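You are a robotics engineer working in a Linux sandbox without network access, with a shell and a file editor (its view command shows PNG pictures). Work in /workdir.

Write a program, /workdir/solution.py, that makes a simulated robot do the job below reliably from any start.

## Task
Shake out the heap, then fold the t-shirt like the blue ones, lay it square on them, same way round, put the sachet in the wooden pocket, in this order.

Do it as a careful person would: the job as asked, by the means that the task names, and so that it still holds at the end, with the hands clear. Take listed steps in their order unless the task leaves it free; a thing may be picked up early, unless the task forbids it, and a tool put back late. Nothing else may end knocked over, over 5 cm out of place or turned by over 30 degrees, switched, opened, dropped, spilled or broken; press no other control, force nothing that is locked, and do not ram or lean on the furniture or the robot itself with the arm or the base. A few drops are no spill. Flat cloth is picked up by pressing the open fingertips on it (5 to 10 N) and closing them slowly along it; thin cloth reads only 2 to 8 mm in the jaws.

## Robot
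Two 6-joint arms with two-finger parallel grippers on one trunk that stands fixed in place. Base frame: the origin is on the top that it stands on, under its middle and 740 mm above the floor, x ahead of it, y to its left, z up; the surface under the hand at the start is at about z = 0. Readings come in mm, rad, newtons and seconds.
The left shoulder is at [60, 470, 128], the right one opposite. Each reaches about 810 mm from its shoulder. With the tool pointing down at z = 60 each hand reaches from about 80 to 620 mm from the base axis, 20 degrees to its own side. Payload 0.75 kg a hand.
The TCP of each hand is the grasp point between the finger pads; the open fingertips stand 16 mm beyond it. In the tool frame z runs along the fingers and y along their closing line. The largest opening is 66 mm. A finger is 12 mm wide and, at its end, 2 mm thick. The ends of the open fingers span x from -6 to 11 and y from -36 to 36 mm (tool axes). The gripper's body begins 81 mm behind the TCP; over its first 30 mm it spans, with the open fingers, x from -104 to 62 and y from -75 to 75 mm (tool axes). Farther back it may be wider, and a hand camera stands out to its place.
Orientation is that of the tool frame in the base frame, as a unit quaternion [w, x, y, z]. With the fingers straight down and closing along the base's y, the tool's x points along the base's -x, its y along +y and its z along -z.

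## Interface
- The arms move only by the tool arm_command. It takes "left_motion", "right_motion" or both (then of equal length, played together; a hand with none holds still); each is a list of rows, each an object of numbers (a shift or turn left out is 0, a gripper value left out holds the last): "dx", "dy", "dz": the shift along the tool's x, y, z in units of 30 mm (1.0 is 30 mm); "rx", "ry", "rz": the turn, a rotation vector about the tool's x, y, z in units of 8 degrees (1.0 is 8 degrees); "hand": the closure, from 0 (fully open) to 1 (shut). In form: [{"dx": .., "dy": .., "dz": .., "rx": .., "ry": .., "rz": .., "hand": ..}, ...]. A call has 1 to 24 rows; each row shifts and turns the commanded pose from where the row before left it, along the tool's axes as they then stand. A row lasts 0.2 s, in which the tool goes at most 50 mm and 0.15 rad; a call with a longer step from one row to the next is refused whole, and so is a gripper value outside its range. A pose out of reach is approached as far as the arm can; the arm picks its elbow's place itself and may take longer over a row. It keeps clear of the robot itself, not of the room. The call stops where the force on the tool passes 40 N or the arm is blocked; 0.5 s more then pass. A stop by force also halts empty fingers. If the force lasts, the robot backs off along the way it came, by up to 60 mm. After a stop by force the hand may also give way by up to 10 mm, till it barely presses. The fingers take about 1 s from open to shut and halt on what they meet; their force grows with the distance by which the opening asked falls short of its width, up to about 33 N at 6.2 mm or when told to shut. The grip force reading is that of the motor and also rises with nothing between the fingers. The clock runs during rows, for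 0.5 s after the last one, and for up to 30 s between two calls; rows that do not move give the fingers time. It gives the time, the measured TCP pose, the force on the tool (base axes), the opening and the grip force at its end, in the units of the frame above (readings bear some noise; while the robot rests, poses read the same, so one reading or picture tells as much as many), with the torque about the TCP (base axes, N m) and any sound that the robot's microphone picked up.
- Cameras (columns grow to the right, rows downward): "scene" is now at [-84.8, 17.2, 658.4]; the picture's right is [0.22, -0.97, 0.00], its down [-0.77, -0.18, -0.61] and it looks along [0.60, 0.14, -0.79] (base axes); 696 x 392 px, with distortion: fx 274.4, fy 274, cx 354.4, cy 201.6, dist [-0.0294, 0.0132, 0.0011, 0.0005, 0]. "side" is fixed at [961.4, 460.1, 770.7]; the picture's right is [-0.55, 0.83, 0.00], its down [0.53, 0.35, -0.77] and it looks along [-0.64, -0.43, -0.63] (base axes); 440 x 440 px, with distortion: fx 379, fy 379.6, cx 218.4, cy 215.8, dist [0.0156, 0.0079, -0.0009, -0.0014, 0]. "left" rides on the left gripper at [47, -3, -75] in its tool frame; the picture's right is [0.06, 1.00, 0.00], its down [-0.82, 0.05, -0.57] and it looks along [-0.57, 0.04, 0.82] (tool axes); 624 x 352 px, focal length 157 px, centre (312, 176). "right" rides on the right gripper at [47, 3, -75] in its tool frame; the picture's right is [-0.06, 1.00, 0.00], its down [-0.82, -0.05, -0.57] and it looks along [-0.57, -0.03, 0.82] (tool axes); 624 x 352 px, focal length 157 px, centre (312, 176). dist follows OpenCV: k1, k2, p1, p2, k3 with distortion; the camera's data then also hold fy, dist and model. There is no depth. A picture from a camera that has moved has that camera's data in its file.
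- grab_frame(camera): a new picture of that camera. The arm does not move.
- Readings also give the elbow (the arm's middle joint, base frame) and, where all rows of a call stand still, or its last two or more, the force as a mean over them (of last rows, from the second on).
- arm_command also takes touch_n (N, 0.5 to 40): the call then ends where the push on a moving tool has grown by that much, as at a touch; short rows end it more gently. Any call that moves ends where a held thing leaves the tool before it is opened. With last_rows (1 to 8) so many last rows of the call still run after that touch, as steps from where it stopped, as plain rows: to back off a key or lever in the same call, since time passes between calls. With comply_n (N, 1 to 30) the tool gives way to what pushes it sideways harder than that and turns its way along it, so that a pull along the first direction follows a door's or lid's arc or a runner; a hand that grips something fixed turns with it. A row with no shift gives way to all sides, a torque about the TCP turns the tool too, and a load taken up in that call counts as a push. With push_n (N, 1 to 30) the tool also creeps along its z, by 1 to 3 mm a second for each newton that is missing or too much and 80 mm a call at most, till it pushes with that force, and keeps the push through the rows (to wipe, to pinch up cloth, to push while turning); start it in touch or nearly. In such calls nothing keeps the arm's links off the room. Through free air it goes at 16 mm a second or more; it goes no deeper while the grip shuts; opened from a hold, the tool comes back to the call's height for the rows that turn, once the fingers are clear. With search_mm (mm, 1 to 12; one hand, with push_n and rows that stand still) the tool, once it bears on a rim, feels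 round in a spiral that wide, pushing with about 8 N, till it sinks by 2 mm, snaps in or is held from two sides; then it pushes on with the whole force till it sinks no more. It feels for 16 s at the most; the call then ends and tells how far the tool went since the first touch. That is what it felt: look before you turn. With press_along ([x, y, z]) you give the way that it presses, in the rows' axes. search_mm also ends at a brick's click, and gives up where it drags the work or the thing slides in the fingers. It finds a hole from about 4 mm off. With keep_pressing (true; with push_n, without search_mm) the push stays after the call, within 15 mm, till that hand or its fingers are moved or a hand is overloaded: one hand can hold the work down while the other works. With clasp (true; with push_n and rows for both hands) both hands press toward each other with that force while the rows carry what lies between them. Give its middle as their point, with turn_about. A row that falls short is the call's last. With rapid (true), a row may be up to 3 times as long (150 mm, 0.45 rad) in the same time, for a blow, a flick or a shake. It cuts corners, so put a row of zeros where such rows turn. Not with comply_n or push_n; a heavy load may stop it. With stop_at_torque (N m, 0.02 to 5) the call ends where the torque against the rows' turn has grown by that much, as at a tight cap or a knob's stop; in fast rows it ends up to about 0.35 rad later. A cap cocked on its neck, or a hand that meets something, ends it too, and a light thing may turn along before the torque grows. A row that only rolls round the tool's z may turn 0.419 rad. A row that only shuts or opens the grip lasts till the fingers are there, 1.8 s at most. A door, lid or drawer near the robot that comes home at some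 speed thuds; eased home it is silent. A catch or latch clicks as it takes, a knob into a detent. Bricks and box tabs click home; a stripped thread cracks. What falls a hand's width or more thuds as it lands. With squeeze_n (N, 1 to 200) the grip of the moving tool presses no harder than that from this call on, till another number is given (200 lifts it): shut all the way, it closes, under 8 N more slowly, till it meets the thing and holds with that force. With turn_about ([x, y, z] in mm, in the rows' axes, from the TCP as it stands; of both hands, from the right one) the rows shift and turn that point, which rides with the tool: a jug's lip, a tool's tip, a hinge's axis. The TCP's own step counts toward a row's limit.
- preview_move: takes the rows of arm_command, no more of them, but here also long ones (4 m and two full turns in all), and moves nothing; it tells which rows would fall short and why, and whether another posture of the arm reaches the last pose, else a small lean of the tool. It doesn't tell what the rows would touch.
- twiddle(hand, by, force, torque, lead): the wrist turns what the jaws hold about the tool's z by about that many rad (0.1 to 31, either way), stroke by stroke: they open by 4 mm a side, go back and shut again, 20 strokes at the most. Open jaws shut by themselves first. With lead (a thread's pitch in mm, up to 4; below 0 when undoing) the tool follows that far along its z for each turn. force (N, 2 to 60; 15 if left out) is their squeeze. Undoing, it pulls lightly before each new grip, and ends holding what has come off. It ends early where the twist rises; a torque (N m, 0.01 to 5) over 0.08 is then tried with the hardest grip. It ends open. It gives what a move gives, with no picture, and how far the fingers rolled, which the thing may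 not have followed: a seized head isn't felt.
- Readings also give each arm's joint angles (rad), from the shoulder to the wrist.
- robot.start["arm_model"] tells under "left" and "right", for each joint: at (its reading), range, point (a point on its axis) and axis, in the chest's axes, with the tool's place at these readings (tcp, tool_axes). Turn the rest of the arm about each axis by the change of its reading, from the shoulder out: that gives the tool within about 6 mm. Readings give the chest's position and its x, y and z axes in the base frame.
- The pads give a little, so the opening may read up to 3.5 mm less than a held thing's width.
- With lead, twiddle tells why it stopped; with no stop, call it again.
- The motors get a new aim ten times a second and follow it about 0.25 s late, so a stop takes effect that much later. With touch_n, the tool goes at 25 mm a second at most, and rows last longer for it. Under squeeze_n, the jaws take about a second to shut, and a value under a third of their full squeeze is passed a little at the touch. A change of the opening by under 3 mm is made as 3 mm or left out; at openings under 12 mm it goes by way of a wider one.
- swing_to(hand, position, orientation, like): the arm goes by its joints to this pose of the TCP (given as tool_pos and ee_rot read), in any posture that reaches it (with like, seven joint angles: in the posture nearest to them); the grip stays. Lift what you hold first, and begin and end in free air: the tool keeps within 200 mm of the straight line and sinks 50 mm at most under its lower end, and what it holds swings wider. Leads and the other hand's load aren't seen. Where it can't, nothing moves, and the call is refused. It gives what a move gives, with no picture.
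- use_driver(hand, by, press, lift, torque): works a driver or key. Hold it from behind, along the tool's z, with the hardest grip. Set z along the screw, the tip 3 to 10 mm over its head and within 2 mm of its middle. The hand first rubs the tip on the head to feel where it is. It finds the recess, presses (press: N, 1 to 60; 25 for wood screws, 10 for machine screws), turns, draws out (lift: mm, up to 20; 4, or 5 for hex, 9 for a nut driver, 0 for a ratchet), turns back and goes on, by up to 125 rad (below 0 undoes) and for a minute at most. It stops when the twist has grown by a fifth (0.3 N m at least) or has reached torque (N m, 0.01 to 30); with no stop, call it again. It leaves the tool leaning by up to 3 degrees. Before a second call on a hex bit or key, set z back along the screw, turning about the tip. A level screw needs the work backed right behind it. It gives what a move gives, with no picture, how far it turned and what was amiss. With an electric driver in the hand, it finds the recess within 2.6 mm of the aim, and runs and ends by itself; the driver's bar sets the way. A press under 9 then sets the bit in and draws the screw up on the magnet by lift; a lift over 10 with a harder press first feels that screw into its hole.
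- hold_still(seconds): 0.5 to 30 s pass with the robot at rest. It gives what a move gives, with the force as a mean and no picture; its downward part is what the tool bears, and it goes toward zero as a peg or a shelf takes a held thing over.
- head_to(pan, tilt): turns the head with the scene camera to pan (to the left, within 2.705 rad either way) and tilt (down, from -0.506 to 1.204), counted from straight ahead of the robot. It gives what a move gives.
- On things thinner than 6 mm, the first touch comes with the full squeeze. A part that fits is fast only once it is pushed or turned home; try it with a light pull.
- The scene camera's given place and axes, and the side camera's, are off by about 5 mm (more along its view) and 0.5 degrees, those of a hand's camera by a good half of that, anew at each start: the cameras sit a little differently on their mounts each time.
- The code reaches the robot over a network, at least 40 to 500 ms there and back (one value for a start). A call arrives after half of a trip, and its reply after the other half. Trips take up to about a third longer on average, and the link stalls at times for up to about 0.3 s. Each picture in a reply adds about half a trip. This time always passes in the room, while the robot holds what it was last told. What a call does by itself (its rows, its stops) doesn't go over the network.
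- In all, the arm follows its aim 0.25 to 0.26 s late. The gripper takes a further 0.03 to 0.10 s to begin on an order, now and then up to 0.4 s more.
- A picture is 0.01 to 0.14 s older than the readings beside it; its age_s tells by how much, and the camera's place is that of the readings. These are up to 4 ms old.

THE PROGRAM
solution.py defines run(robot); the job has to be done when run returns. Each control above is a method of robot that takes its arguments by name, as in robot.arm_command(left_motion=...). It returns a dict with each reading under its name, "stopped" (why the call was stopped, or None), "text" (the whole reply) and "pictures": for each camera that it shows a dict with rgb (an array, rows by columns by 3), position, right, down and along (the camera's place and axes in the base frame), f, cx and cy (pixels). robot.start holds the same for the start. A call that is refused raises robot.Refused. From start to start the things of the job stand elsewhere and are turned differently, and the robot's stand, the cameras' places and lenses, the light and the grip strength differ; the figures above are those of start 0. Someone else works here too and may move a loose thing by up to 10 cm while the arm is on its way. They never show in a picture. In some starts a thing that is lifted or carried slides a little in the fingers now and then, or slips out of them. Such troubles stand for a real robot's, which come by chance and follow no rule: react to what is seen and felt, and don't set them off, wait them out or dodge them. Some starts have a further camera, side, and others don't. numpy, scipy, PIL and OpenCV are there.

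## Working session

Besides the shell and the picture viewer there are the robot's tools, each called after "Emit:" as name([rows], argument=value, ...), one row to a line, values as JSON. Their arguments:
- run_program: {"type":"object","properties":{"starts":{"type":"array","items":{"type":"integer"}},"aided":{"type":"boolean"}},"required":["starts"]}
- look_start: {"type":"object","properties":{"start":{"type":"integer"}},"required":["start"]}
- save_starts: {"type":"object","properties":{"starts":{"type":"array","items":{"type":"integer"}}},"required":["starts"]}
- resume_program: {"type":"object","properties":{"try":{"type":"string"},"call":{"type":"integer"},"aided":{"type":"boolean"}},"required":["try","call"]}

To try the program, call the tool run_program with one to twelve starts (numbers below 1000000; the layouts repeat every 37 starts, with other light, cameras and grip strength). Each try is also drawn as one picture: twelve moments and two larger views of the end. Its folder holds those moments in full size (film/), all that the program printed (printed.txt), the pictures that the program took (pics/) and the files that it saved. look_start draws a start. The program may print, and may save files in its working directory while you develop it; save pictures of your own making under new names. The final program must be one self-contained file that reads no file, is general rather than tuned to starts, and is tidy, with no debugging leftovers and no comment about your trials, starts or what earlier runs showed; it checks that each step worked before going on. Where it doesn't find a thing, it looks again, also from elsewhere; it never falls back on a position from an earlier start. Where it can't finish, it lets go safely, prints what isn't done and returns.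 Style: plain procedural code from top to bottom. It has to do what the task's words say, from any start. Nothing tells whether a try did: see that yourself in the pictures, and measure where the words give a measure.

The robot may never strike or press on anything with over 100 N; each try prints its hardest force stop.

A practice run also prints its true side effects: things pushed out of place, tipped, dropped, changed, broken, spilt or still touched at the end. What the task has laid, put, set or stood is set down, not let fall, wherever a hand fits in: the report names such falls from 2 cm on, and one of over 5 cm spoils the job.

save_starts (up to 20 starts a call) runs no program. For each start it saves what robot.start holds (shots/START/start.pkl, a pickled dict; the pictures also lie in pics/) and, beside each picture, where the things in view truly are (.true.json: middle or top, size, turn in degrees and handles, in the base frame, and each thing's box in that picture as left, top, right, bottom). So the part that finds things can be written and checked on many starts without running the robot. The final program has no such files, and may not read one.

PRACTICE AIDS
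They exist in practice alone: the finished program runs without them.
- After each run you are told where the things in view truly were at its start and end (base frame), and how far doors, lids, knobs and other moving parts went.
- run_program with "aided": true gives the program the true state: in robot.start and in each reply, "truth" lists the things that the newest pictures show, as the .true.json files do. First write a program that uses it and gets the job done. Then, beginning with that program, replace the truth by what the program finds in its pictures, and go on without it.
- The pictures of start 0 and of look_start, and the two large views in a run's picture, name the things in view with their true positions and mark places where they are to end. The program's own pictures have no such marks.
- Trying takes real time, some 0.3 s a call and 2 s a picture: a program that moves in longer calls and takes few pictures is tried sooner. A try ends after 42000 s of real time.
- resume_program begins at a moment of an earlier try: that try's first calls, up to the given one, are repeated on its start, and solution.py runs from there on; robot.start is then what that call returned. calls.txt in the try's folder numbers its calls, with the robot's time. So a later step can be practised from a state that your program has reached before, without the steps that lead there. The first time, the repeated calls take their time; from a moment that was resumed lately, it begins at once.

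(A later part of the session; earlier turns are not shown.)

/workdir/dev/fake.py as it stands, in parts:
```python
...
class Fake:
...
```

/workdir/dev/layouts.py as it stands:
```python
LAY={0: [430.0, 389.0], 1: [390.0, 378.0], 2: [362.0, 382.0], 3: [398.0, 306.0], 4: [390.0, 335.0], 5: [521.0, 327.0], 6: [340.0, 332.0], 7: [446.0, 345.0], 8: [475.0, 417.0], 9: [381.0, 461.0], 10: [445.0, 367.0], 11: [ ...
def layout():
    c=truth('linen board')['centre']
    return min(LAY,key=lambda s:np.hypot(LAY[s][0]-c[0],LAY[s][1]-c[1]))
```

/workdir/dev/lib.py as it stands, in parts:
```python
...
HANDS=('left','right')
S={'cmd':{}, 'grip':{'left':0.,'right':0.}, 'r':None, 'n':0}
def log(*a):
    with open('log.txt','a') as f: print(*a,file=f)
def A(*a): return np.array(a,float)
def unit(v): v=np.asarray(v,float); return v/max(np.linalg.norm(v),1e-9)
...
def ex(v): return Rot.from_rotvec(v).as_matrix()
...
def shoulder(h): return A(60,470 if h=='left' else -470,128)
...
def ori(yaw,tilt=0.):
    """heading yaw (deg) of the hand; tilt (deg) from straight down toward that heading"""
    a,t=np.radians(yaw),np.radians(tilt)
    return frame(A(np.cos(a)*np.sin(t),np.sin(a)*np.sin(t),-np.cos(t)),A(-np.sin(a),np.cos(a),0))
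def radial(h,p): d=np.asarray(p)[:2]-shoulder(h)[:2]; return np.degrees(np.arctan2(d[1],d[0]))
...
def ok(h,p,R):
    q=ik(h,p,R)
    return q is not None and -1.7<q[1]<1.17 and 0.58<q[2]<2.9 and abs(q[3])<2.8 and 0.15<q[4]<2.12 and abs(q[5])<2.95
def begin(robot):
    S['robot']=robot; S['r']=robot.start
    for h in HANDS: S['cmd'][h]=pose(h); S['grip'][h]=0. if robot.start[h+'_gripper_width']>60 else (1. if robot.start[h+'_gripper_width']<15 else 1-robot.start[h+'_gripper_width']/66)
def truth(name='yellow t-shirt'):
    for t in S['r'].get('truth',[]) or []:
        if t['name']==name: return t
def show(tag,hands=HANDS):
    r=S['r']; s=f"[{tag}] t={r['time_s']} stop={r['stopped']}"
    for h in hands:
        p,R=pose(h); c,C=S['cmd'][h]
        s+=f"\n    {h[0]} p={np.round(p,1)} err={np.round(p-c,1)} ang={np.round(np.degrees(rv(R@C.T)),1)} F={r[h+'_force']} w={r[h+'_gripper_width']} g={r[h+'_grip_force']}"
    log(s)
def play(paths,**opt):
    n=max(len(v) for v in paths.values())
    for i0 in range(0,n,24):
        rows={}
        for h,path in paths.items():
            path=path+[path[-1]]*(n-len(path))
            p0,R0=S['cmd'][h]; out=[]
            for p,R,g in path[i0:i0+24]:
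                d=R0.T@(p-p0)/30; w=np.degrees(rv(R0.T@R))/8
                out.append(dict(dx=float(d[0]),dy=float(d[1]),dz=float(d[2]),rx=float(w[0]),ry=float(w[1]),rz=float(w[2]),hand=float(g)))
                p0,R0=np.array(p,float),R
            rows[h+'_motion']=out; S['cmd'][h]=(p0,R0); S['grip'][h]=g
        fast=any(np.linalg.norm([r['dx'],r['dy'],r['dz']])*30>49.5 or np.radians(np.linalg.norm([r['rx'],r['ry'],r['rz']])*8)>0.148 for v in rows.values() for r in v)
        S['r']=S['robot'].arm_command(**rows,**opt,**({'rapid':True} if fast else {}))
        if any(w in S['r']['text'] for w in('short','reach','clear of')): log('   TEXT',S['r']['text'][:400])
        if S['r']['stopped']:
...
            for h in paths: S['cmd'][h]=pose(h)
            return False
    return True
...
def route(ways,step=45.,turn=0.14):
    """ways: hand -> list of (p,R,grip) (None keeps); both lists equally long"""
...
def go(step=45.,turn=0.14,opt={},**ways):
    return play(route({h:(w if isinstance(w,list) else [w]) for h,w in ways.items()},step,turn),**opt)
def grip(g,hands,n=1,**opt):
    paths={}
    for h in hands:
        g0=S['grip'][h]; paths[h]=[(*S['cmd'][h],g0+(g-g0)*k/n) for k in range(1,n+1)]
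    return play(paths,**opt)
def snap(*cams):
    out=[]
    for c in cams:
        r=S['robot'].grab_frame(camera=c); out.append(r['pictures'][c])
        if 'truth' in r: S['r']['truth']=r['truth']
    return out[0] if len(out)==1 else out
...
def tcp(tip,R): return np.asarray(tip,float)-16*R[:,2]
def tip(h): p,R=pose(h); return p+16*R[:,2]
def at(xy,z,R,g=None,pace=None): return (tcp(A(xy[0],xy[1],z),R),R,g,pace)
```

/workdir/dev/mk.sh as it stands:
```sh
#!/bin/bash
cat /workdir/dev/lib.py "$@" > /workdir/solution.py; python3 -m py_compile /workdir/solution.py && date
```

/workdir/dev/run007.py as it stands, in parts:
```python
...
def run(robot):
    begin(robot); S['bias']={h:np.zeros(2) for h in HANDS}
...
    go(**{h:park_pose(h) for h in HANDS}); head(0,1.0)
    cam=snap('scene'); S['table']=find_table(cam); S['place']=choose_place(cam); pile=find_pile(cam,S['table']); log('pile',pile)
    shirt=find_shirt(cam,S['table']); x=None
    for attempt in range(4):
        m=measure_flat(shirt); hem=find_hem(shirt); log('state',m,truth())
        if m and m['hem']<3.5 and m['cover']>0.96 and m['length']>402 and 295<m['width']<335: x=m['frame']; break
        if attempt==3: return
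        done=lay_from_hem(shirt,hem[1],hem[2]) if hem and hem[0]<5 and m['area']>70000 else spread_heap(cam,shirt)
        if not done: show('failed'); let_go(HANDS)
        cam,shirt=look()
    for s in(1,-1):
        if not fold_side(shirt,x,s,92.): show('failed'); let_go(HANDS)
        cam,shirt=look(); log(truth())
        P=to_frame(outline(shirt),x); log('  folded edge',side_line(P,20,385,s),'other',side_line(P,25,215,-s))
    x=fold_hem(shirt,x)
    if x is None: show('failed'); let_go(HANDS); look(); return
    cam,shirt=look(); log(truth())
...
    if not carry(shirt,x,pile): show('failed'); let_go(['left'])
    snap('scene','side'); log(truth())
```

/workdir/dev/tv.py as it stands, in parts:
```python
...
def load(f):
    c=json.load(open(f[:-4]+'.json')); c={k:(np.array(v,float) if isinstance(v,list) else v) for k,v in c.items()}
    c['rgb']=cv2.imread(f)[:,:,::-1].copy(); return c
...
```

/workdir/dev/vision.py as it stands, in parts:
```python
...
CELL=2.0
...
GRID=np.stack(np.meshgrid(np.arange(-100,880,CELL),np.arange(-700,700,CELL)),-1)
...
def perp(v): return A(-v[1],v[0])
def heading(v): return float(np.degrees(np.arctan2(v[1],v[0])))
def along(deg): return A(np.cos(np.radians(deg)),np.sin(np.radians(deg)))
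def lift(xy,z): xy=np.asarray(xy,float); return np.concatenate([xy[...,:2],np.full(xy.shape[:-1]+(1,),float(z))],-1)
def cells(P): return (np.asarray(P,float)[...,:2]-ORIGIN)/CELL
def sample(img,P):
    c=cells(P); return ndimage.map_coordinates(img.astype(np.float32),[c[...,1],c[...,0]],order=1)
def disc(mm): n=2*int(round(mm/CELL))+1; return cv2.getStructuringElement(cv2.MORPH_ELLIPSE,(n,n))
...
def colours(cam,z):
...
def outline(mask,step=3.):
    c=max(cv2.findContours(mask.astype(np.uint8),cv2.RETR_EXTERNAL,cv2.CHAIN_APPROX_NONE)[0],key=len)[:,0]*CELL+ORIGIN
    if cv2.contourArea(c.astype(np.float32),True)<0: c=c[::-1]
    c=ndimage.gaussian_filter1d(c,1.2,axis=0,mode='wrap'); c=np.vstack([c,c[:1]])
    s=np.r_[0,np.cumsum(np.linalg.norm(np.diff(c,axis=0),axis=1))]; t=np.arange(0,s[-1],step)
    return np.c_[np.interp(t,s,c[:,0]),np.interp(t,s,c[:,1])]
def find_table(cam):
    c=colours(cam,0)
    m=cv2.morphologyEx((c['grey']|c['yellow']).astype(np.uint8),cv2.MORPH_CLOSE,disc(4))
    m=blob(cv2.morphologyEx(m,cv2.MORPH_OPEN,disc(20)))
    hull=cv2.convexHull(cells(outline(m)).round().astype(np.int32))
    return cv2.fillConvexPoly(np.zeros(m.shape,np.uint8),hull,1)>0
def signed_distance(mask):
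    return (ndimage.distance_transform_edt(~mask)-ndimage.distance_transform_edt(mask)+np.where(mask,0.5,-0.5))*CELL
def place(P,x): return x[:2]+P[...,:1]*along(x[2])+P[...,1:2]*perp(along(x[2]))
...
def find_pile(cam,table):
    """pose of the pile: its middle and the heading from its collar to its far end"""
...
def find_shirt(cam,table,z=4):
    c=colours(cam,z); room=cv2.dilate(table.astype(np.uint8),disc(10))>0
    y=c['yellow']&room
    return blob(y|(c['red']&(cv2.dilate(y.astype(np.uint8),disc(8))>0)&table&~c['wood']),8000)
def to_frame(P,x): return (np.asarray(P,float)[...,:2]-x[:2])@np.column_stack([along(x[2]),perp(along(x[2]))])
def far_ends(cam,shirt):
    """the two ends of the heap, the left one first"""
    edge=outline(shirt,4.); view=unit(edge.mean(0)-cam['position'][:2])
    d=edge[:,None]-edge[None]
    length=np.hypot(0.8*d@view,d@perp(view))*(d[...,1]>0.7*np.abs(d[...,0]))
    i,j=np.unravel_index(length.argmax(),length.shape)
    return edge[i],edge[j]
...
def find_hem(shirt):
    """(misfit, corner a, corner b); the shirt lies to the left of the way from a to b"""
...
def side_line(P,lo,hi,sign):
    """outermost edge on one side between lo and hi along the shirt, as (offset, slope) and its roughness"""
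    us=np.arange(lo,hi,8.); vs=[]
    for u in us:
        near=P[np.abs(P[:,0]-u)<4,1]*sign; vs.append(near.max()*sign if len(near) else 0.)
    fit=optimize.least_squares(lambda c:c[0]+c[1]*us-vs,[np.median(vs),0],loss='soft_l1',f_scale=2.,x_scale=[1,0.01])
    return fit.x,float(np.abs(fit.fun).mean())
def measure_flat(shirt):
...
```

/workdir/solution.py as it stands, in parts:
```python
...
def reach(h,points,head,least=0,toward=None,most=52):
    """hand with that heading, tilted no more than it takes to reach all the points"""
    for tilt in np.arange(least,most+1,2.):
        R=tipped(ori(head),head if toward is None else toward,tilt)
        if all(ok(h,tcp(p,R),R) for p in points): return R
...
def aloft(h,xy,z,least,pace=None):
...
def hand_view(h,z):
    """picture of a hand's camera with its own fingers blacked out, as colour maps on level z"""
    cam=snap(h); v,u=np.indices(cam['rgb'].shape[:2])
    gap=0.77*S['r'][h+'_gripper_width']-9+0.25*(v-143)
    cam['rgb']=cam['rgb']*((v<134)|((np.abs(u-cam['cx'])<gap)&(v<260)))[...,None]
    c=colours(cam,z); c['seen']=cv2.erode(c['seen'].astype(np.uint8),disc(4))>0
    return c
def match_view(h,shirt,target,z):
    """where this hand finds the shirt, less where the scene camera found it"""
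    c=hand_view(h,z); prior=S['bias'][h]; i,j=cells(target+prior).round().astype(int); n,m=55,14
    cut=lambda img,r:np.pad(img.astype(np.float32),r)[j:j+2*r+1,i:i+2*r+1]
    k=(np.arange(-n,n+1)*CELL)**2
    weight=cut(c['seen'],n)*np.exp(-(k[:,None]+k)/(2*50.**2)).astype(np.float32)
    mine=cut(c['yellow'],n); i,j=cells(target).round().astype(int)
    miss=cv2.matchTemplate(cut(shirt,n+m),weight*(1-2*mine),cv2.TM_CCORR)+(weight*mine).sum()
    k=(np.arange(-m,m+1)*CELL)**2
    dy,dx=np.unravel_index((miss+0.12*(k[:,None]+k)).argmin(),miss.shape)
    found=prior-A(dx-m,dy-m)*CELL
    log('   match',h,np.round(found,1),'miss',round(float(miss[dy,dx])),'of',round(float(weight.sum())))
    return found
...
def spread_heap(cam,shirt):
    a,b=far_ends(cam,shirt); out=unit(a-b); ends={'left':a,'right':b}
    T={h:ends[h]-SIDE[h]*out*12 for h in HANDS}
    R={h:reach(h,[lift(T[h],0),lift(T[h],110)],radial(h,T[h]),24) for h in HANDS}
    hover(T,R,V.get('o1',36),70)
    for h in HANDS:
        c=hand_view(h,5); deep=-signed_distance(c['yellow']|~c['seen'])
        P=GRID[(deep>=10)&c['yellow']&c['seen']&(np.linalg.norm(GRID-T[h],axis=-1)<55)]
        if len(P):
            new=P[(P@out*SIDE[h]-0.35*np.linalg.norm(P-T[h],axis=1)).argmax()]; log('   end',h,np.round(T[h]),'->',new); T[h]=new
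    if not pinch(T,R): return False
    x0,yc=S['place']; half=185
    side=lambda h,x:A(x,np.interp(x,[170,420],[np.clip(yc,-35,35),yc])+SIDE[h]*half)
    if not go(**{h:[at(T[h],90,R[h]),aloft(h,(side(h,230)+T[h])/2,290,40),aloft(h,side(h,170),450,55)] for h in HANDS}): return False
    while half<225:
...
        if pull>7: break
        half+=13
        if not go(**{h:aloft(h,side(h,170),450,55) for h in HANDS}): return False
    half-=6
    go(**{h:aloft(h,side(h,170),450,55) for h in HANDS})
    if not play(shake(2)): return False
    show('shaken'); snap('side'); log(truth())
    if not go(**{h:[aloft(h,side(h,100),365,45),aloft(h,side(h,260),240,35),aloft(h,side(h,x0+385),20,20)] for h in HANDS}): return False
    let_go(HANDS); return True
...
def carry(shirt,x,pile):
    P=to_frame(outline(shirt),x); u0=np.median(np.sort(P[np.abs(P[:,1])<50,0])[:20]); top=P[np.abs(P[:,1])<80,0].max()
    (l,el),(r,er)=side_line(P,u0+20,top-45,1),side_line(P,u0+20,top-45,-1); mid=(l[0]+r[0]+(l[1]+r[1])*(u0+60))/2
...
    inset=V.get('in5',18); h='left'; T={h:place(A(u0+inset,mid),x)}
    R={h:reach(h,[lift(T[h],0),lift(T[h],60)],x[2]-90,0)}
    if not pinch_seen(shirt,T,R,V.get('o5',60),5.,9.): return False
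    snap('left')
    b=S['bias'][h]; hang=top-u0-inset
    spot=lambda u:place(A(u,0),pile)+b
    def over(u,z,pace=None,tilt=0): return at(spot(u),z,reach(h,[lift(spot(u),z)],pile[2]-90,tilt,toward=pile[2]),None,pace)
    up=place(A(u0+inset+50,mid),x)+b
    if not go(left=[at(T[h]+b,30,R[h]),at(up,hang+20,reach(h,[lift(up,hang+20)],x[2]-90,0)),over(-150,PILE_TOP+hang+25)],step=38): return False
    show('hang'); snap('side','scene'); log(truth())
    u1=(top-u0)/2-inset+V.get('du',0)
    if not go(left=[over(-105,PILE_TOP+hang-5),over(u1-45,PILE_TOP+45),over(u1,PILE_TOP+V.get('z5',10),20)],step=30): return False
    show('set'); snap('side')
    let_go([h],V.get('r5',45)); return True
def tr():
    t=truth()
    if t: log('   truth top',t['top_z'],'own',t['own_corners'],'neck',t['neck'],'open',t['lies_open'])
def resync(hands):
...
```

View /workdir/view/m.png

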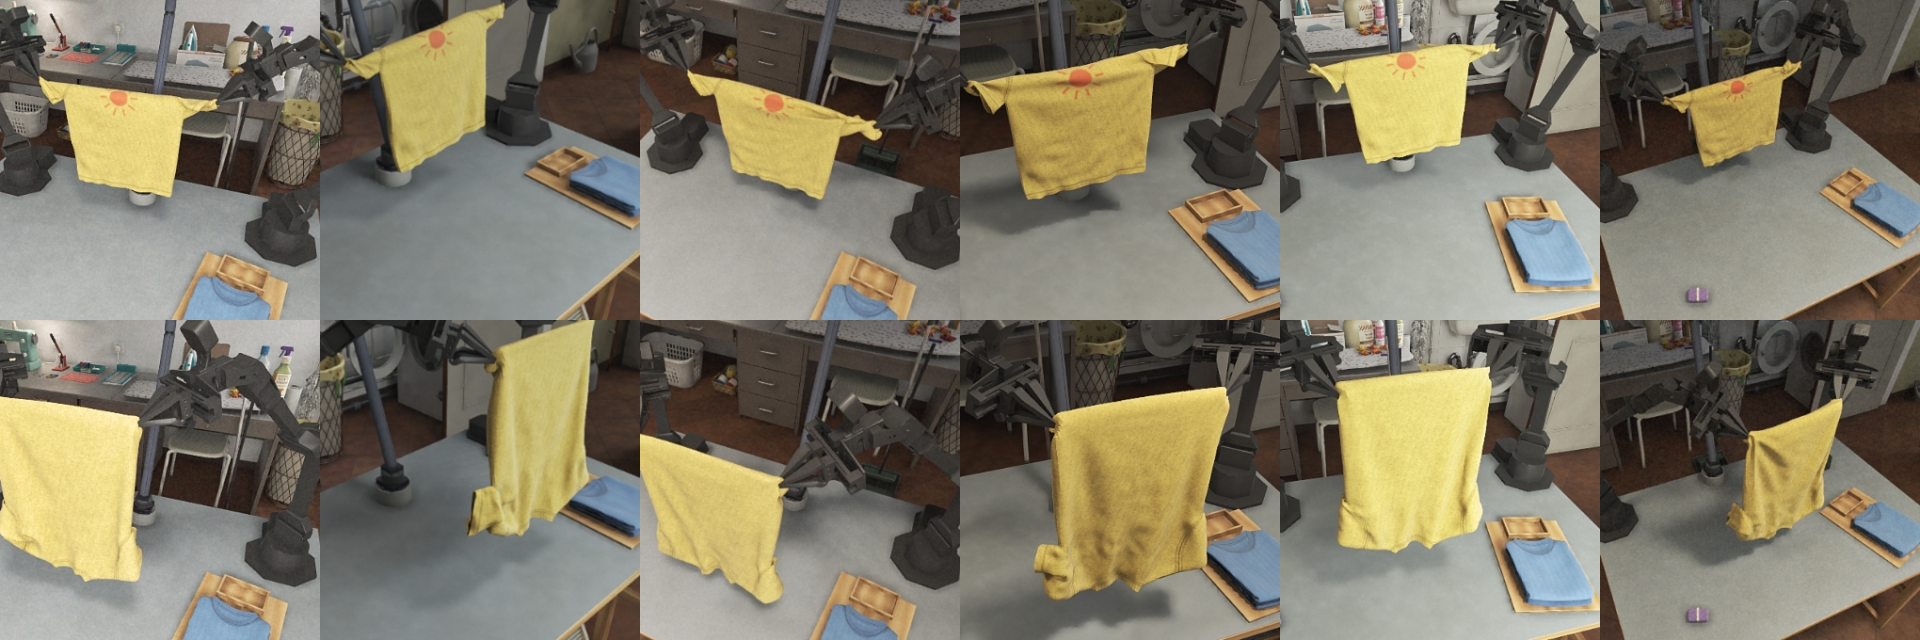

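```bash
cd /workdir
python3 - <<'E'
s=open('dev/lib.py').read()
s=s.replace("""        if any(w in S['r']['text'] for w in('short','reach','clear of')): log('   TEXT',S['r']['text'][:400])
        if S['r']['stopped']:
            log('   STOPPED',S['r']['stopped'])""","""        short=[l for l in S['r']['text'].splitlines() if 'out of reach' in l]
        if S['r']['stopped'] or short:
            log('   STOPPED',S['r']['stopped'],short)""")
s=s.replace("0.58<q[2]<2.9","0.72<q[2]<2.9")
open('dev/lib.py','w').write(s)
E
cat > dev/task2.py <<'E'
SIDE={'left':1,'right':-1}
FAST=95.
HALF=94.
V={}
def tr():
    t=truth()
    if t: log('   truth top',t['top_z'],'own',t['own_corners'],'neck',t['neck'],'open',t['lies_open'],'corners',t['corners'])
def closure(mm): return 1-mm/66
def tipped(R,toward,tilt): return ex(lift(perp(along(toward)),0)*-np.radians(tilt))@R
def reach(h,points,head,least=0,toward=None,most=56):
    """hand with that heading, tilted no more than it takes to reach all the points"""
    for tilt in np.arange(least,most+1,2.):
        R=tipped(ori(head),head if toward is None else toward,tilt)
        if all(ok(h,tcp(p,R),R) for p in points): return R
    log('   no reach',h,np.round(points)); return R
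def aloft(h,xy,z,least,pace=None):
    return at(xy,z,reach(h,[lift(xy,z)],radial(h,xy),least,most=88),None,pace)
def within(h,p,R):
    """R, or R tilted away from the shoulder until the fingertips reach p"""
    for tilt in np.arange(0,60,2.):
        Q=tipped(R,radial(h,p),tilt)
        if ok(h,tcp(p,Q),Q): return Q
    return R
def way(h,xy,z,R,grip=None,pace=None): return at(xy,z,within(h,lift(xy,z),R),grip,pace)
def aim(h): p,R=S['cmd'][h]; return p+16*R[:,2],R
def park_pose(h): return at((200,420*SIDE[h]),265,ori(-25*SIDE[h],20),None,FAST)
def raised(h,z,pace=None): p,R=aim(h); return way(h,p,max(p[2],z),R,None,pace)
def look():
    cam=snap('scene'); return cam,find_shirt(cam,S['table'])
def hand_view(h,z):
    """picture of a hand's camera with its own fingers blacked out, as colour maps on level z"""
    cam=snap(h); v,u=np.indices(cam['rgb'].shape[:2])
    gap=0.77*S['r'][h+'_gripper_width']-9+0.25*(v-143)
    cam['rgb']=cam['rgb']*((v<134)|((np.abs(u-cam['cx'])<gap)&(v<260)))[...,None]
    c=colours(cam,z); c['seen']=cv2.erode(c['seen'].astype(np.uint8),disc(4))>0
    return c
def match_view(h,c,shirt,target):
    """where this hand finds the shirt, less where the scene camera found it"""
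    prior=S['bias'][h]; i,j=cells(target+prior).round().astype(int); n,m=55,14
    cut=lambda img,r:np.pad(img.astype(np.float32),r)[j:j+2*r+1,i:i+2*r+1]
    k=(np.arange(-n,n+1)*CELL)**2
    weight=cut(c['seen'],n)*np.exp(-(k[:,None]+k)/(2*50.**2)).astype(np.float32)
    mine=cut(c['yellow'],n); i,j=cells(target).round().astype(int)
    miss=cv2.matchTemplate(cut(shirt,n+m),weight*(1-2*mine),cv2.TM_CCORR)+(weight*mine).sum()
    k=(np.arange(-m,m+1)*CELL)**2
    dy,dx=np.unravel_index((miss+0.12*(k[:,None]+k)).argmin(),miss.shape)
    found=prior-A(dx-m,dy-m)*CELL
    log('   match',h,np.round(found,1),'miss',round(float(miss[dy,dx])),'of',round(float(weight.sum())))
    return found
def edge_along(c,p,out,span):
    """how far from p the yellow ends on the line along out"""
    s=np.arange(-span,span,1.); P=p+s[:,None]*out
    y,seen=(np.mean([sample(c[n],P+k*perp(out)) for k in(-4,0,4)],0) for n in('yellow','seen'))
    score=np.cumsum((y-0.5)*seen); i=score.argmax()
    return s[i] if score[i]>1.5 and score[i]-score[-1]>1.5 else None
def hold(h,edge,out,bite,gap=8.,tilt=0.,**more):
    """plan of a pinch across an edge: one fingertip that far in on the cloth, the other just outside"""
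    head=max((heading(perp(out)),heading(-perp(out))),key=lambda a:along(a)@along(0.7*radial(h,edge)))
    return dict(edge=edge,out=out,bite=bite,gap=gap,R=reach(h,[lift(edge,-5),lift(edge,45)],head,tilt),**more)
def middle(g,edge): return edge+g['out']*(g['gap']-g['bite'])/2
def holding(hands): return all(S['r'][h+'_gripper_width']>0.7 for h in hands)
def hover(T,G,z):
    ways={}
    for h,g in G.items():
        c=closure(g['bite']+g['gap'])
        ways[h]=[way(h,T[h]-0.15*(T[h]-aim(h)[0][:2]),z+55,g['R'],c,FAST),way(h,T[h],z,g['R'],c)]
    return go(**ways)
def press_shut(T,G,surface=3.):
    go(**{h:at(T[h],surface+13,G[h]['R'],None,22) for h in G})
    depth={h:np.linalg.norm(T[h]-shoulder(h)[:2])/75 for h in G}
    off={h:np.clip(tip(h)[:2]-T[h],-6,6)+1.5*along(radial(h,T[h])) for h in G}
    go(**{h:at(T[h]-off[h],surface-depth[h],G[h]['R'],None,12) for h in G}); show('down',G)
    paths={}
    for h,g in G.items():
        p,R=S['cmd'][h]; p=p-A(0,0,np.clip((V.get('F',7)-S['r'][h+'_force'][2])*depth[h]/5,-6,10))
        shift=-lift(g['out'],0)*g.get('follow',0.35)*(g['bite']+g['gap'])
        paths[h]=[(p,R,S['grip'][h])]+[(p+shift*k,R,1.) for k in(0,0.3,0.65,1,1,1)]
        paths[h][1]=(p+0.05*shift,R,1.)
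    play(paths,squeeze_n=30)
    if any(S['r'][h+'_grip_force']<8 and S['r'][h+'_gripper_width']>5 for h in G): grip(1.,G)
    show('pinch',G)
    return holding(G)
def pinch(shirt,G,surface=3.,z=3.,top=0.):
    hover({h:middle(g,g['edge'])+S['bias'][h] for h,g in G.items()},G,surface+top+36); T={}
    for h,g in G.items():
        c=hand_view(h,z); S['bias'][h]=match_view(h,c,shirt,g['edge']); e=g['edge']+S['bias'][h]; d=[None,None]
        if 'side' in g:
            d[0]=edge_along(c,e-g['out']*g['bite']*0.8+g['side']*g['inset'],g['side'],16); e=e+g['side']*(d[0] or 0)
        if not g.get('blind'):
            d[1]=edge_along(c,e,g['out'],16); e=e+g['out']*(d[1] or 0)
        log('   side, edge',d); g['found']=e-S['bias'][h]; T[h]=middle(g,e)
    held=press_shut(T,G,surface)
    if V.get('pics'): snap(*G)
    if not held: log('   MISSED')
    return held
def let_go(hands,opening=24,sweep=None):
    paths={h:[(*S['cmd'][h],closure(opening))] for h in hands}; ways={}
    for h in hands:
        S['grip'][h]=closure(opening); p,R=aim(h); q=p[:2]+(sweep[h] if sweep else 0)
        ways[h]=[way(h,q,p[2]+8,R,None,14),way(h,q,p[2]+45,R,None,30),way(h,q+25*along(radial(h,q)+180),max(125,p[2]+45),R,None,FAST),park_pose(h)]
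    rest=route(ways)
    return play({h:paths[h]+rest[h] for h in hands})
def shake(times,drop=80):
    paths={}
    for h in HANDS:
        p,R=S['cmd'][h]; low=p-A(0,0,drop); paths[h]=[(low,R,1.),(low,R,1.),(p,R,1.),(p,R,1.)]*times
    return paths
def choose_place(cam):
    c=colours(cam,0); things=cv2.morphologyEx((c['wood']|c['blue']|c['purple']).astype(np.uint8),cv2.MORPH_OPEN,disc(6))>0
    shirt=find_shirt(cam,S['table'])
    if shirt is not None: things&=~(cv2.dilate(shirt.astype(np.uint8),disc(8))>0)
    room=signed_distance(things|~S['table'])
    rim=np.array([(u,s*v) for u,v in[(0,160),(120,160),(245,195),(290,210),(330,220),(385,135),(425,55),(420,0)] for s in(-1,1)],float)
    spots=np.array([(x,y) for x in range(95,160,5) for y in range(-130,131,5)],float)
    clear=sample(room,spots[:,None]+rim).min(1)
    best=(np.minimum(clear,28)-0.12*np.abs(spots[:,1])-0.15*np.maximum(spots[:,1],0)-0.2*np.abs(spots[:,0]-125)).argmax()
    log('place',spots[best],'clear',round(clear[best]))
    return spots[best]
def spread_heap(cam,shirt):
    a,b=far_ends(cam,shirt); out=unit(a-b); ends={'left':a,'right':b}
    T={h:ends[h]-SIDE[h]*out*12 for h in HANDS}
    G={h:dict(out=out,bite=18,gap=18,follow=0,R=reach(h,[lift(T[h],0),lift(T[h],110)],radial(h,T[h]),24)) for h in HANDS}
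    hover(T,G,70)
    for h in HANDS:
        c=hand_view(h,5); deep=-signed_distance(c['yellow']|~c['seen'])
        P=GRID[(deep>=10)&c['yellow']&c['seen']&(np.linalg.norm(GRID-T[h],axis=-1)<55)]
        if len(P): T[h]=P[(P@out*SIDE[h]-0.35*np.linalg.norm(P-T[h],axis=1)).argmax()]
    if not press_shut(T,G): return False
    x0,yc=S['place']; half=185
    side=lambda h,x:A(x,np.interp(x,[170,420],[np.clip(yc,-35,35),yc])+SIDE[h]*half)
    if not go(**{h:[raised(h,90),aloft(h,(side(h,230)+T[h])/2,290,40),aloft(h,side(h,170),450,55)] for h in HANDS}): return False
    while half<220:
        pull=S['r']['right_force'][1]-S['r']['left_force'][1]; log('   half',half,'pull',round(pull,1))
        if pull>7: break
        half+=18
        if not go(**{h:aloft(h,side(h,170),450,55) for h in HANDS}): return False
    half-=4
    if not play(shake(2)): return False
    if not go(**{h:[aloft(h,side(h,100),365,45),aloft(h,side(h,260),240,35),aloft(h,side(h,x0+385),20,20)] for h in HANDS}): return False
    let_go(HANDS,34); return True
def lay_from_hem(shirt,a,b):
    t=unit(b-a); u=perp(t); ends=dict(zip(HANDS,sorted([(a,-t),(b,t)],key=lambda e:-e[0][1]))); across=V.get('s2','across')=='across'
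    if across: G={h:hold(h,p+14*u,o,V.get('b2',20),side=-u,inset=14,follow=0.45) for h,(p,o) in ends.items()}
    else: G={h:hold(h,p-14*o,-u,V.get('b2',20),tilt=15,side=o,inset=14) for h,(p,o) in ends.items()}
    if not pinch(shirt,G): return False
    x0,yc=S['place']; half=np.linalg.norm(aim('left')[0]-aim('right')[0])/2+V.get('tense',0); log('   half',half)
    side=lambda h,x:A(x,yc+SIDE[h]*half)+S['bias'][h]*[1,0]
    if not go(**{h:[raised(h,70),aloft(h,side(h,320),330,50),aloft(h,side(h,450),535,72)] for h in HANDS}): return False
    if not play(shake(V.get('n2',1))): return False
    show('shaken'); snap('side')
    end={h:reach(h,[lift(side(h,x0+14),0)],0,0) if across else reach(h,[lift(side(h,x0+14),0)],-90*SIDE[h],15) for h in HANDS}
    if not go(**{h:[aloft(h,side(h,590),440,65),aloft(h,side(h,400),290,45),way(h,side(h,x0+90),70,end[h]),at(side(h,x0+14),5,end[h],None,30)] for h in HANDS}): return False
    show('laid'); let_go(HANDS,22,{h:(A(0,SIDE[h]*V.get('sw2',14)) if across else A(-V.get('sw2',14),0)) for h in HANDS}); return True
def spot(x,h,u,v): return place(A(u,v*SIDE[h]),x)
def rim(shirt,x,h): return to_frame(outline(shirt,2.),x)*[1,SIDE[h]]
def width_at(P,u): return P[np.abs(P[:,0]-u)<5,1].max()
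def outward(x,h): return perp(along(x[2]))*SIDE[h]
def free_sleeves(shirt,x):
    kind=V.get('un','A'); G={}
    for h in HANDS:
        if kind=='A': G[h]=hold(h,spot(x,h,335,145),outward(x,h),13,13,blind=True,follow=0)
        if kind=='B': G[h]=hold(h,spot(x,h,315,width_at(rim(shirt,x,h),315)),outward(x,h),24,0,follow=0.2)
        if kind=='C': G[h]=hold(h,spot(x,h,345,150),along(x[2]),12,12,tilt=25,blind=True,follow=0)
    if not pinch(shirt,G): return False
    ways={}
    for h,g in G.items():
        u,v=to_frame(aim(h)[0][:2]-S['bias'][h],x)*[1,SIDE[h]]; z=V.get('uz',70); end=V.get('uend',88)
        pts=[(v-12,0.6*z),(v-25,z),(end,16)]+([(v-10,10)] if kind=='C' else [])
        ways[h]=[way(h,spot(x,h,u,a)+S['bias'][h],b,g['R'],None,30) for a,b in pts]
    if not go(**ways): return False
    snap('side'); let_go(HANDS,22); return True
def turn_over(h,x,u,L,line,R,top):
    """carry the pinched edge, L from the fold, over it; then move it on until the fold lies on the line"""
    b=S['bias'][h]; k=V.get('k',0.97); pivot=line+5; short=V.get('short',16)
    pts=[(pivot+k*L*np.cos(a),4+k*L*np.sin(a)) for a in np.radians([70,105,135])]+[(pivot-L+short,top+8)]
    if not go(**{h:[way(h,spot(x,h,u,a)+b,z,R,None,28) for a,z in pts]}): return False
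    v=pts[-1][0]; c=hand_view(h,10)
    seen=[edge_along(c,spot(x,h,u+du,line+12)+b,outward(x,h),45) for du in(-5,-15,-25)]; seen=[d+12 for d in seen if d is not None]
    move=np.clip(2*np.median(seen),-10,70) if seen else short
    log('   fold',h,'L',round(L),'beyond the line',seen,'move',move)
    if not go(**{h:way(h,spot(x,h,u,v-move)+b,top,R,None,15)}): return False
    if V.get('pics'): snap(h)
    show('over',[h])
    return let_go([h],22,{h:-outward(x,h)*V.get('sw3',18)})
def fold_sleeves(shirt,x):
    G={}; L={}; U={}
    for h in HANDS:
        P=rim(shirt,x,h); P=P[(P[:,0]>255)&(P[:,0]<365)]; tip_u,tip_v=P[P[:,1].argmax()]
        U[h]=np.clip(tip_u-12,290,330); v=width_at(P,U[h]); G[h]=hold(h,spot(x,h,U[h],v),outward(x,h),V.get('b3',20))
        L[h]=(v if V.get('un','A') in'-C' else 222)-G[h]['bite']-HALF-5; log('sleeve',h,'tip',round(tip_u),round(tip_v),'edge',round(v))
    if not pinch(shirt,G): return False
    a=np.radians(32)
    if not go(**{h:way(h,spot(x,h,U[h],max(HALF+5+L[h]*np.cos(a),172))+S['bias'][h],4+L[h]*np.sin(a),G[h]['R'],None,28) for h in HANDS}): return False
    snap('side')
    return all(turn_over(h,x,U[h],L[h],HALF,G[h]['R'],top) for h,top in zip(HANDS,(10,15)))
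def fold_corners(shirt,x):
    G={}; U={}; line={}; L={}
    for h in HANDS:
        P=rim(shirt,x,h); Q=P[(P[:,0]<70)&(P[:,1]>60)]; cu,cv=Q[(Q[:,1]-Q[:,0]).argmax()]
        U[h]=cu+V.get('cu',22); v=width_at(P,U[h]); upper=np.median([width_at(P,u) for u in(290,320,350)])
        slope=(width_at(P,U[h]+20)-width_at(P,U[h]-10))/30; out=unit(outward(x,h)-np.clip(slope,-0.4,0.4)*along(x[2]))
        G[h]=hold(h,spot(x,h,U[h],v),out,V.get('b4',18)); line[h]=(HALF+upper)/2 if abs(upper-HALF)<20 else HALF
        L[h]=158-G[h]['bite']-line[h]-5; log('corner',h,np.round([cu,cv,v,upper]),'slope',round(slope,2))
    if not pinch(shirt,G): return False
    for h in HANDS:
        go(**{h:way(h,spot(x,h,U[h],line[h]+5+0.85*L[h])+S['bias'][h],4+0.6*L[h],G[h]['R'],None,20)})
        if not turn_over(h,x,U[h],L[h],line[h],reach(h,[lift(spot(x,h,U[h],40),10)],x[2]),9): return False
    return True
def measure_strip(shirt,x):
    edge=outline(shirt)
    P=to_frame(edge,x); (l,el),(r,er)=side_line(P,20,385,1),side_line(P,20,385,-1)
    x=A(*place(A(0,(l[0]+r[0])/2),x),x[2]+np.degrees(np.arctan((l[1]+r[1])/2)))
    P=to_frame(edge,x); log('strip',[(u,round(width_at(P,u)),round(width_at(P*[1,-1],u))) for u in range(20,400,60)],'ext',np.round(P.min(0)),np.round(P.max(0)))
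    return x,P
def fold_hem(shirt,x):
    x,P=measure_strip(shirt,x); top=P[np.abs(P[:,1])<80,0].max(); line=top-V.get('len',226); G={}; at_v={}
    for h in HANDS:
        Q=rim(shirt,x,h); Q=Q[Q[:,0]<60]; at_v[h]=v=width_at(Q,Q[:,0].min()+30)-V.get('in5',20); u=Q[np.abs(Q[:,1]-v)<6,0].min()
        G[h]=hold(h,spot(x,h,u,v),-along(x[2]),V.get('b5',24),tilt=28)
    if not pinch(shirt,G,5.,6.): return None
    def arc(angles,short=0,z=None):
        ways={}
        for h,g in G.items():
            L=line+6-to_frame(g['found'],x)[0]-g['bite']; ways[h]=[]
            for a in np.radians(angles):
                r=L*(1-V.get('flat',0.1)*np.sin(2*a)**2-0.05*np.sin(a)); p=spot(x,h,line+6-r*np.cos(a)-short,at_v[h])+S['bias'][h]; height=z or 5+r*np.sin(a)
                ways[h].append(at(p,height,reach(h,[lift(p,height)],x[2]-90*SIDE[h],28),None,35))
        return ways
    first=arc([20,45,70,95,120,145]); last=arc([180],22,45)
    if not go(**{h:first[h]+last[h] for h in HANDS}): return None
    cam=snap('scene'); seen=find_shirt(cam,S['table'],14); P=to_frame(outline(seen),x); fold=np.median(np.sort(P[np.abs(P[:,1])<55,0])[:25])
    move=np.clip(2*(line-fold),-10,60); log('   hem fold at',round(fold),'line',round(line),'move',round(move))
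    if not go(**arc([180],22-move,24)): return None
    show('over'); snap('side')
    let_go(HANDS,24,{h:along(x[2])*V.get('sw5',18) for h in HANDS}); return x
def carry(cam,x,pile):
    shirt=find_shirt(cam,S['table'],14)
    P=to_frame(outline(shirt),x); u0=np.median(np.sort(P[np.abs(P[:,1])<50,0])[:20]); top=P[np.abs(P[:,1])<80,0].max()
    (l,el),(r,er)=side_line(P,u0+20,top-45,1),side_line(P,u0+20,top-45,-1); mid=(l[0]+r[0]+(l[1]+r[1])*(u0+60))/2
    log('packet length',round(top-u0),'width',round(l[0]-r[0]+(l[1]-r[1])*(u0+100)),'mid',round(mid),'slopes',round(l[1],3),round(r[1],3))
    h='left'; G={h:hold(h,place(A(u0,mid),x),-along(x[2]),V.get('b6',30),10)}; g=G[h]
    if not pinch(shirt,G,5.,12.,15.): return False
    b=S['bias'][h]; hang=top-u0-g['bite']/2
    on=lambda u:place(A(u,0),pile)+b; R=ori(pile[2]-90); start=aim(h)[0][:2]; pace=V.get('p6',35)
    up=start+along(x[2])*V.get('up',60)
    if not go(left=[way(h,start+8*along(x[2]),45,g['R']),way(h,up,hang+25,g['R']),way(h,up+A(0,60),PILE_TOP+hang+35,g['R']),way(h,on(-114-V.get('drag',20)),PILE_TOP+hang+30,R)],step=pace): return False
    show('hang',G); snap('side','scene'); tr()
    u1=(top-u0)/2-g['bite']/2; u0=-114-V.get('drag',20)
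    if not go(left=[way(h,on(u0+35),PILE_TOP+hang,R),way(h,on(u0+0.62*hang),PILE_TOP+0.62*hang,R),way(h,on(u1-25),PILE_TOP+55,R),way(h,on(u1),PILE_TOP+V.get('z6',8),R,None,15)],step=V.get('p7',25)): return False
    show('set',G); snap('side',h)
    let_go([h],V.get('r6',40),{h:along(pile[2])*V.get('sw6',0)}); return True
VAR={17:dict(pics=1),4:dict(un='B',sw6=25,b6=22),32:dict(un='C',uend=95,s2='hem',b6=40),15:dict(un='-',cu=45,sw3=0,sw2=0,sw5=0,pics=1),
     6:dict(uz=90,cu=45,b6=22,drag=45),26:dict(un='B',uz=55,s2='hem',b2=15,sw6=25,p6=22,p7=18),27:dict(b2=15,b3=15,b4=14,b5=18,drag=0,n2=0),9:dict(un='B',uend=80,k=1.05,pics=1,sw6=35,b6=36),
     20:dict(un='-',s2='hem',in5=32,b5=30,up=150),21:dict(un='C',uz=90,uend=85,tense=3,flat=0.2,p7=45,p6=45),5:dict(uz=50,b2=26,n2=2,b3=26,k=0.88,z6=20),30:dict(un='B')}
def job(robot):
    begin(robot); S['bias']={h:np.zeros(2) for h in HANDS}
    L=layout(); V.update(VAR.get(L,{})); log('layout',L,V)
    go(**{h:park_pose(h) for h in HANDS}); head(0,1.0)
    cam=snap('scene'); S['table']=find_table(cam); S['place']=choose_place(cam); pile=find_pile(cam,S['table']); log('pile',pile,truth('folded blue t-shirt'))
    shirt=find_shirt(cam,S['table']); x=None
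    for attempt in range(4):
        m=measure_flat(shirt); hem=find_hem(shirt); log('state',m and {k:np.round(v,2).tolist() for k,v in m.items()}); tr()
        if m and m['hem']<5 and m['cover']>0.96 and m['length']>398 and 292<m['width']<335: x=m['frame']; break
        if attempt==3: return
        done=lay_from_hem(shirt,hem[1],hem[2]) if hem and hem[0]<6.5 and m['area']>70000 else spread_heap(cam,shirt)
        if not done: show('failed'); let_go(HANDS)
        cam,shirt=look()
    for step in(free_sleeves,fold_sleeves,fold_corners)[V.get('un')=='-':]:
        log('==',step.__name__,S['r']['time_s'])
        if not step(shirt,x): show('failed'); let_go(HANDS)
        cam,shirt=look(); tr()
    log('== hem',S['r']['time_s']); snap('side')
    y=fold_hem(shirt,x)
    if y is None: show('failed'); let_go(HANDS); look(); return
    cam,shirt=look(); tr(); snap('side')
    log('== carry',S['r']['time_s'],find_pile(cam,S['table']))
    if pile is None: t=truth('folded blue t-shirt'); pile=A(*t['centre'][:2],t['yaw']-90)
    if not carry(cam,y,pile): show('failed'); let_go(['left'])
    snap('scene','side'); tr()
    go(left=way('left',place(A(60,0),pile),210,ori(pile[2]),None,FAST)); snap('left')
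def run(robot):
    import traceback
    try: job(robot)
    except Exception: log(traceback.format_exc())
E
dev/mk.sh dev/layouts.py dev/vision.py dev/task2.py
cat > dev/dry.py <<'E'
import sys; sys.path.insert(0,'/workdir/dev')
from fake import *
from tv import load
import cv2
for n in map(int,sys.argv[1:]):
    spec=importlib.util.spec_from_file_location('sol','/workdir/solution.py'); m=importlib.util.module_from_spec(spec); spec.loader.exec_module(m)
    f=Fake(n); f.st['text']=''; m.show=lambda *t:None; m.log=print; m.begin(f); m.S['bias']={h:np.zeros(2) for h in m.HANDS}; m.V.update(m.VAR.get(n,{})); m.tr=lambda:None
    m.match_view=lambda *a:np.zeros(2); m.edge_along=lambda *a:None
    cam=load(f'/workdir/runs/007_start{n}/pics/003_scene.png'); m.S['table']=m.find_table(cam); m.S['place']=m.choose_place(cam)
    m.go(**{h:m.park_pose(h) for h in m.HANDS}); T=[]
    m.spread_heap(cam,m.find_shirt(cam,m.S['table'])); T.append(f.t)
    def mask(half,x): poly=half+[(a,-b) for a,b in half[::-1]]; return cv2.fillPoly(np.zeros(m.GRID.shape[:2],np.uint8),[m.cells(m.place(np.array(poly,float),x)).round().astype(np.int32)],1)>0
    x=m.A(*m.S['place'],0); sh=mask([(0,158),(248,158),(245,195),(330,190),(385,135),(425,55),(412,0)],x); h=m.find_hem(sh)
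    m.lay_from_hem(sh,h[1],h[2]); T.append(f.t)
    if m.V.get('un')!='-': m.free_sleeves(sh,x)
    T.append(f.t); m.fold_sleeves(sh,x); T.append(f.t)
    m.fold_corners(mask([(0,155),(300,94),(400,94),(425,55)],x),x); T.append(f.t)
    pk=mask([(196,94),(400,94),(425,55)],x); m.find_shirt=lambda *a:pk
    m.fold_hem(mask([(0,94),(400,94),(425,55)],x),x); T.append(f.t)
    p=[t for t in f.start['truth'] if t['name']=='folded blue t-shirt'][0]
    m.carry(cam,x,m.A(*p['centre'][:2],p['yaw']-90))
    print('start',n,'times',np.round(T+[f.t]),'calls',f.n)
E
python3 dev/dry.py 17 4 32 15 6 26 27 9 20 21 5 30 2>&1 | grep -E -A1 "^place|reach|start|Error|File" | grep -v "^--" | grep -vE "side, edge|half"
```

```text
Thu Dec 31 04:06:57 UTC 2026
place [125. -30.] clear 28
start 17 times [ 23.  44.  58.  83. 105. 123. 143.] calls 62
place [120. -40.] clear 31
start 4 times [ 23.  44.  56.  80. 101. 117. 138.] calls 62
place [125.   0.] clear 41
start 32 times [ 23.  44.  57.  79. 100. 117. 137.] calls 62
place [125. -40.] clear 32
start 15 times [ 23.  44.  44.  68.  91. 108. 128.] calls 56
place [ 95. -20.] clear 21
start 6 times [ 22.  43.  56.  79. 100. 116. 136.] calls 62
place [125. -80.] clear 29
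start 26 times [ 23.  44.  56.  79. 101. 117. 141.] calls 63
place [125.   0.] clear 95
start 27 times [ 24.  43.  55.  79. 100. 117. 137.] calls 61
place [125.   0.] clear 70
start 9 times [ 24.  46.  59.  84. 107. 124. 145.] calls 62
place [125.   0.] clear 72
start 20 times [ 24.  45.  45.  67.  88. 104. 125.] calls 56
place [125. -55.] clear 29
start 21 times [ 23.  44.  58.  80. 101. 118. 136.] calls 62
place [125. -45.] clear 29
start 5 times [ 24.  46.  58.  81. 102. 119. 138.] calls 62
place [95. 70.] clear 29
start 30 times [ 24.  45.  57.  80. 101. 118. 138.] calls 62
```

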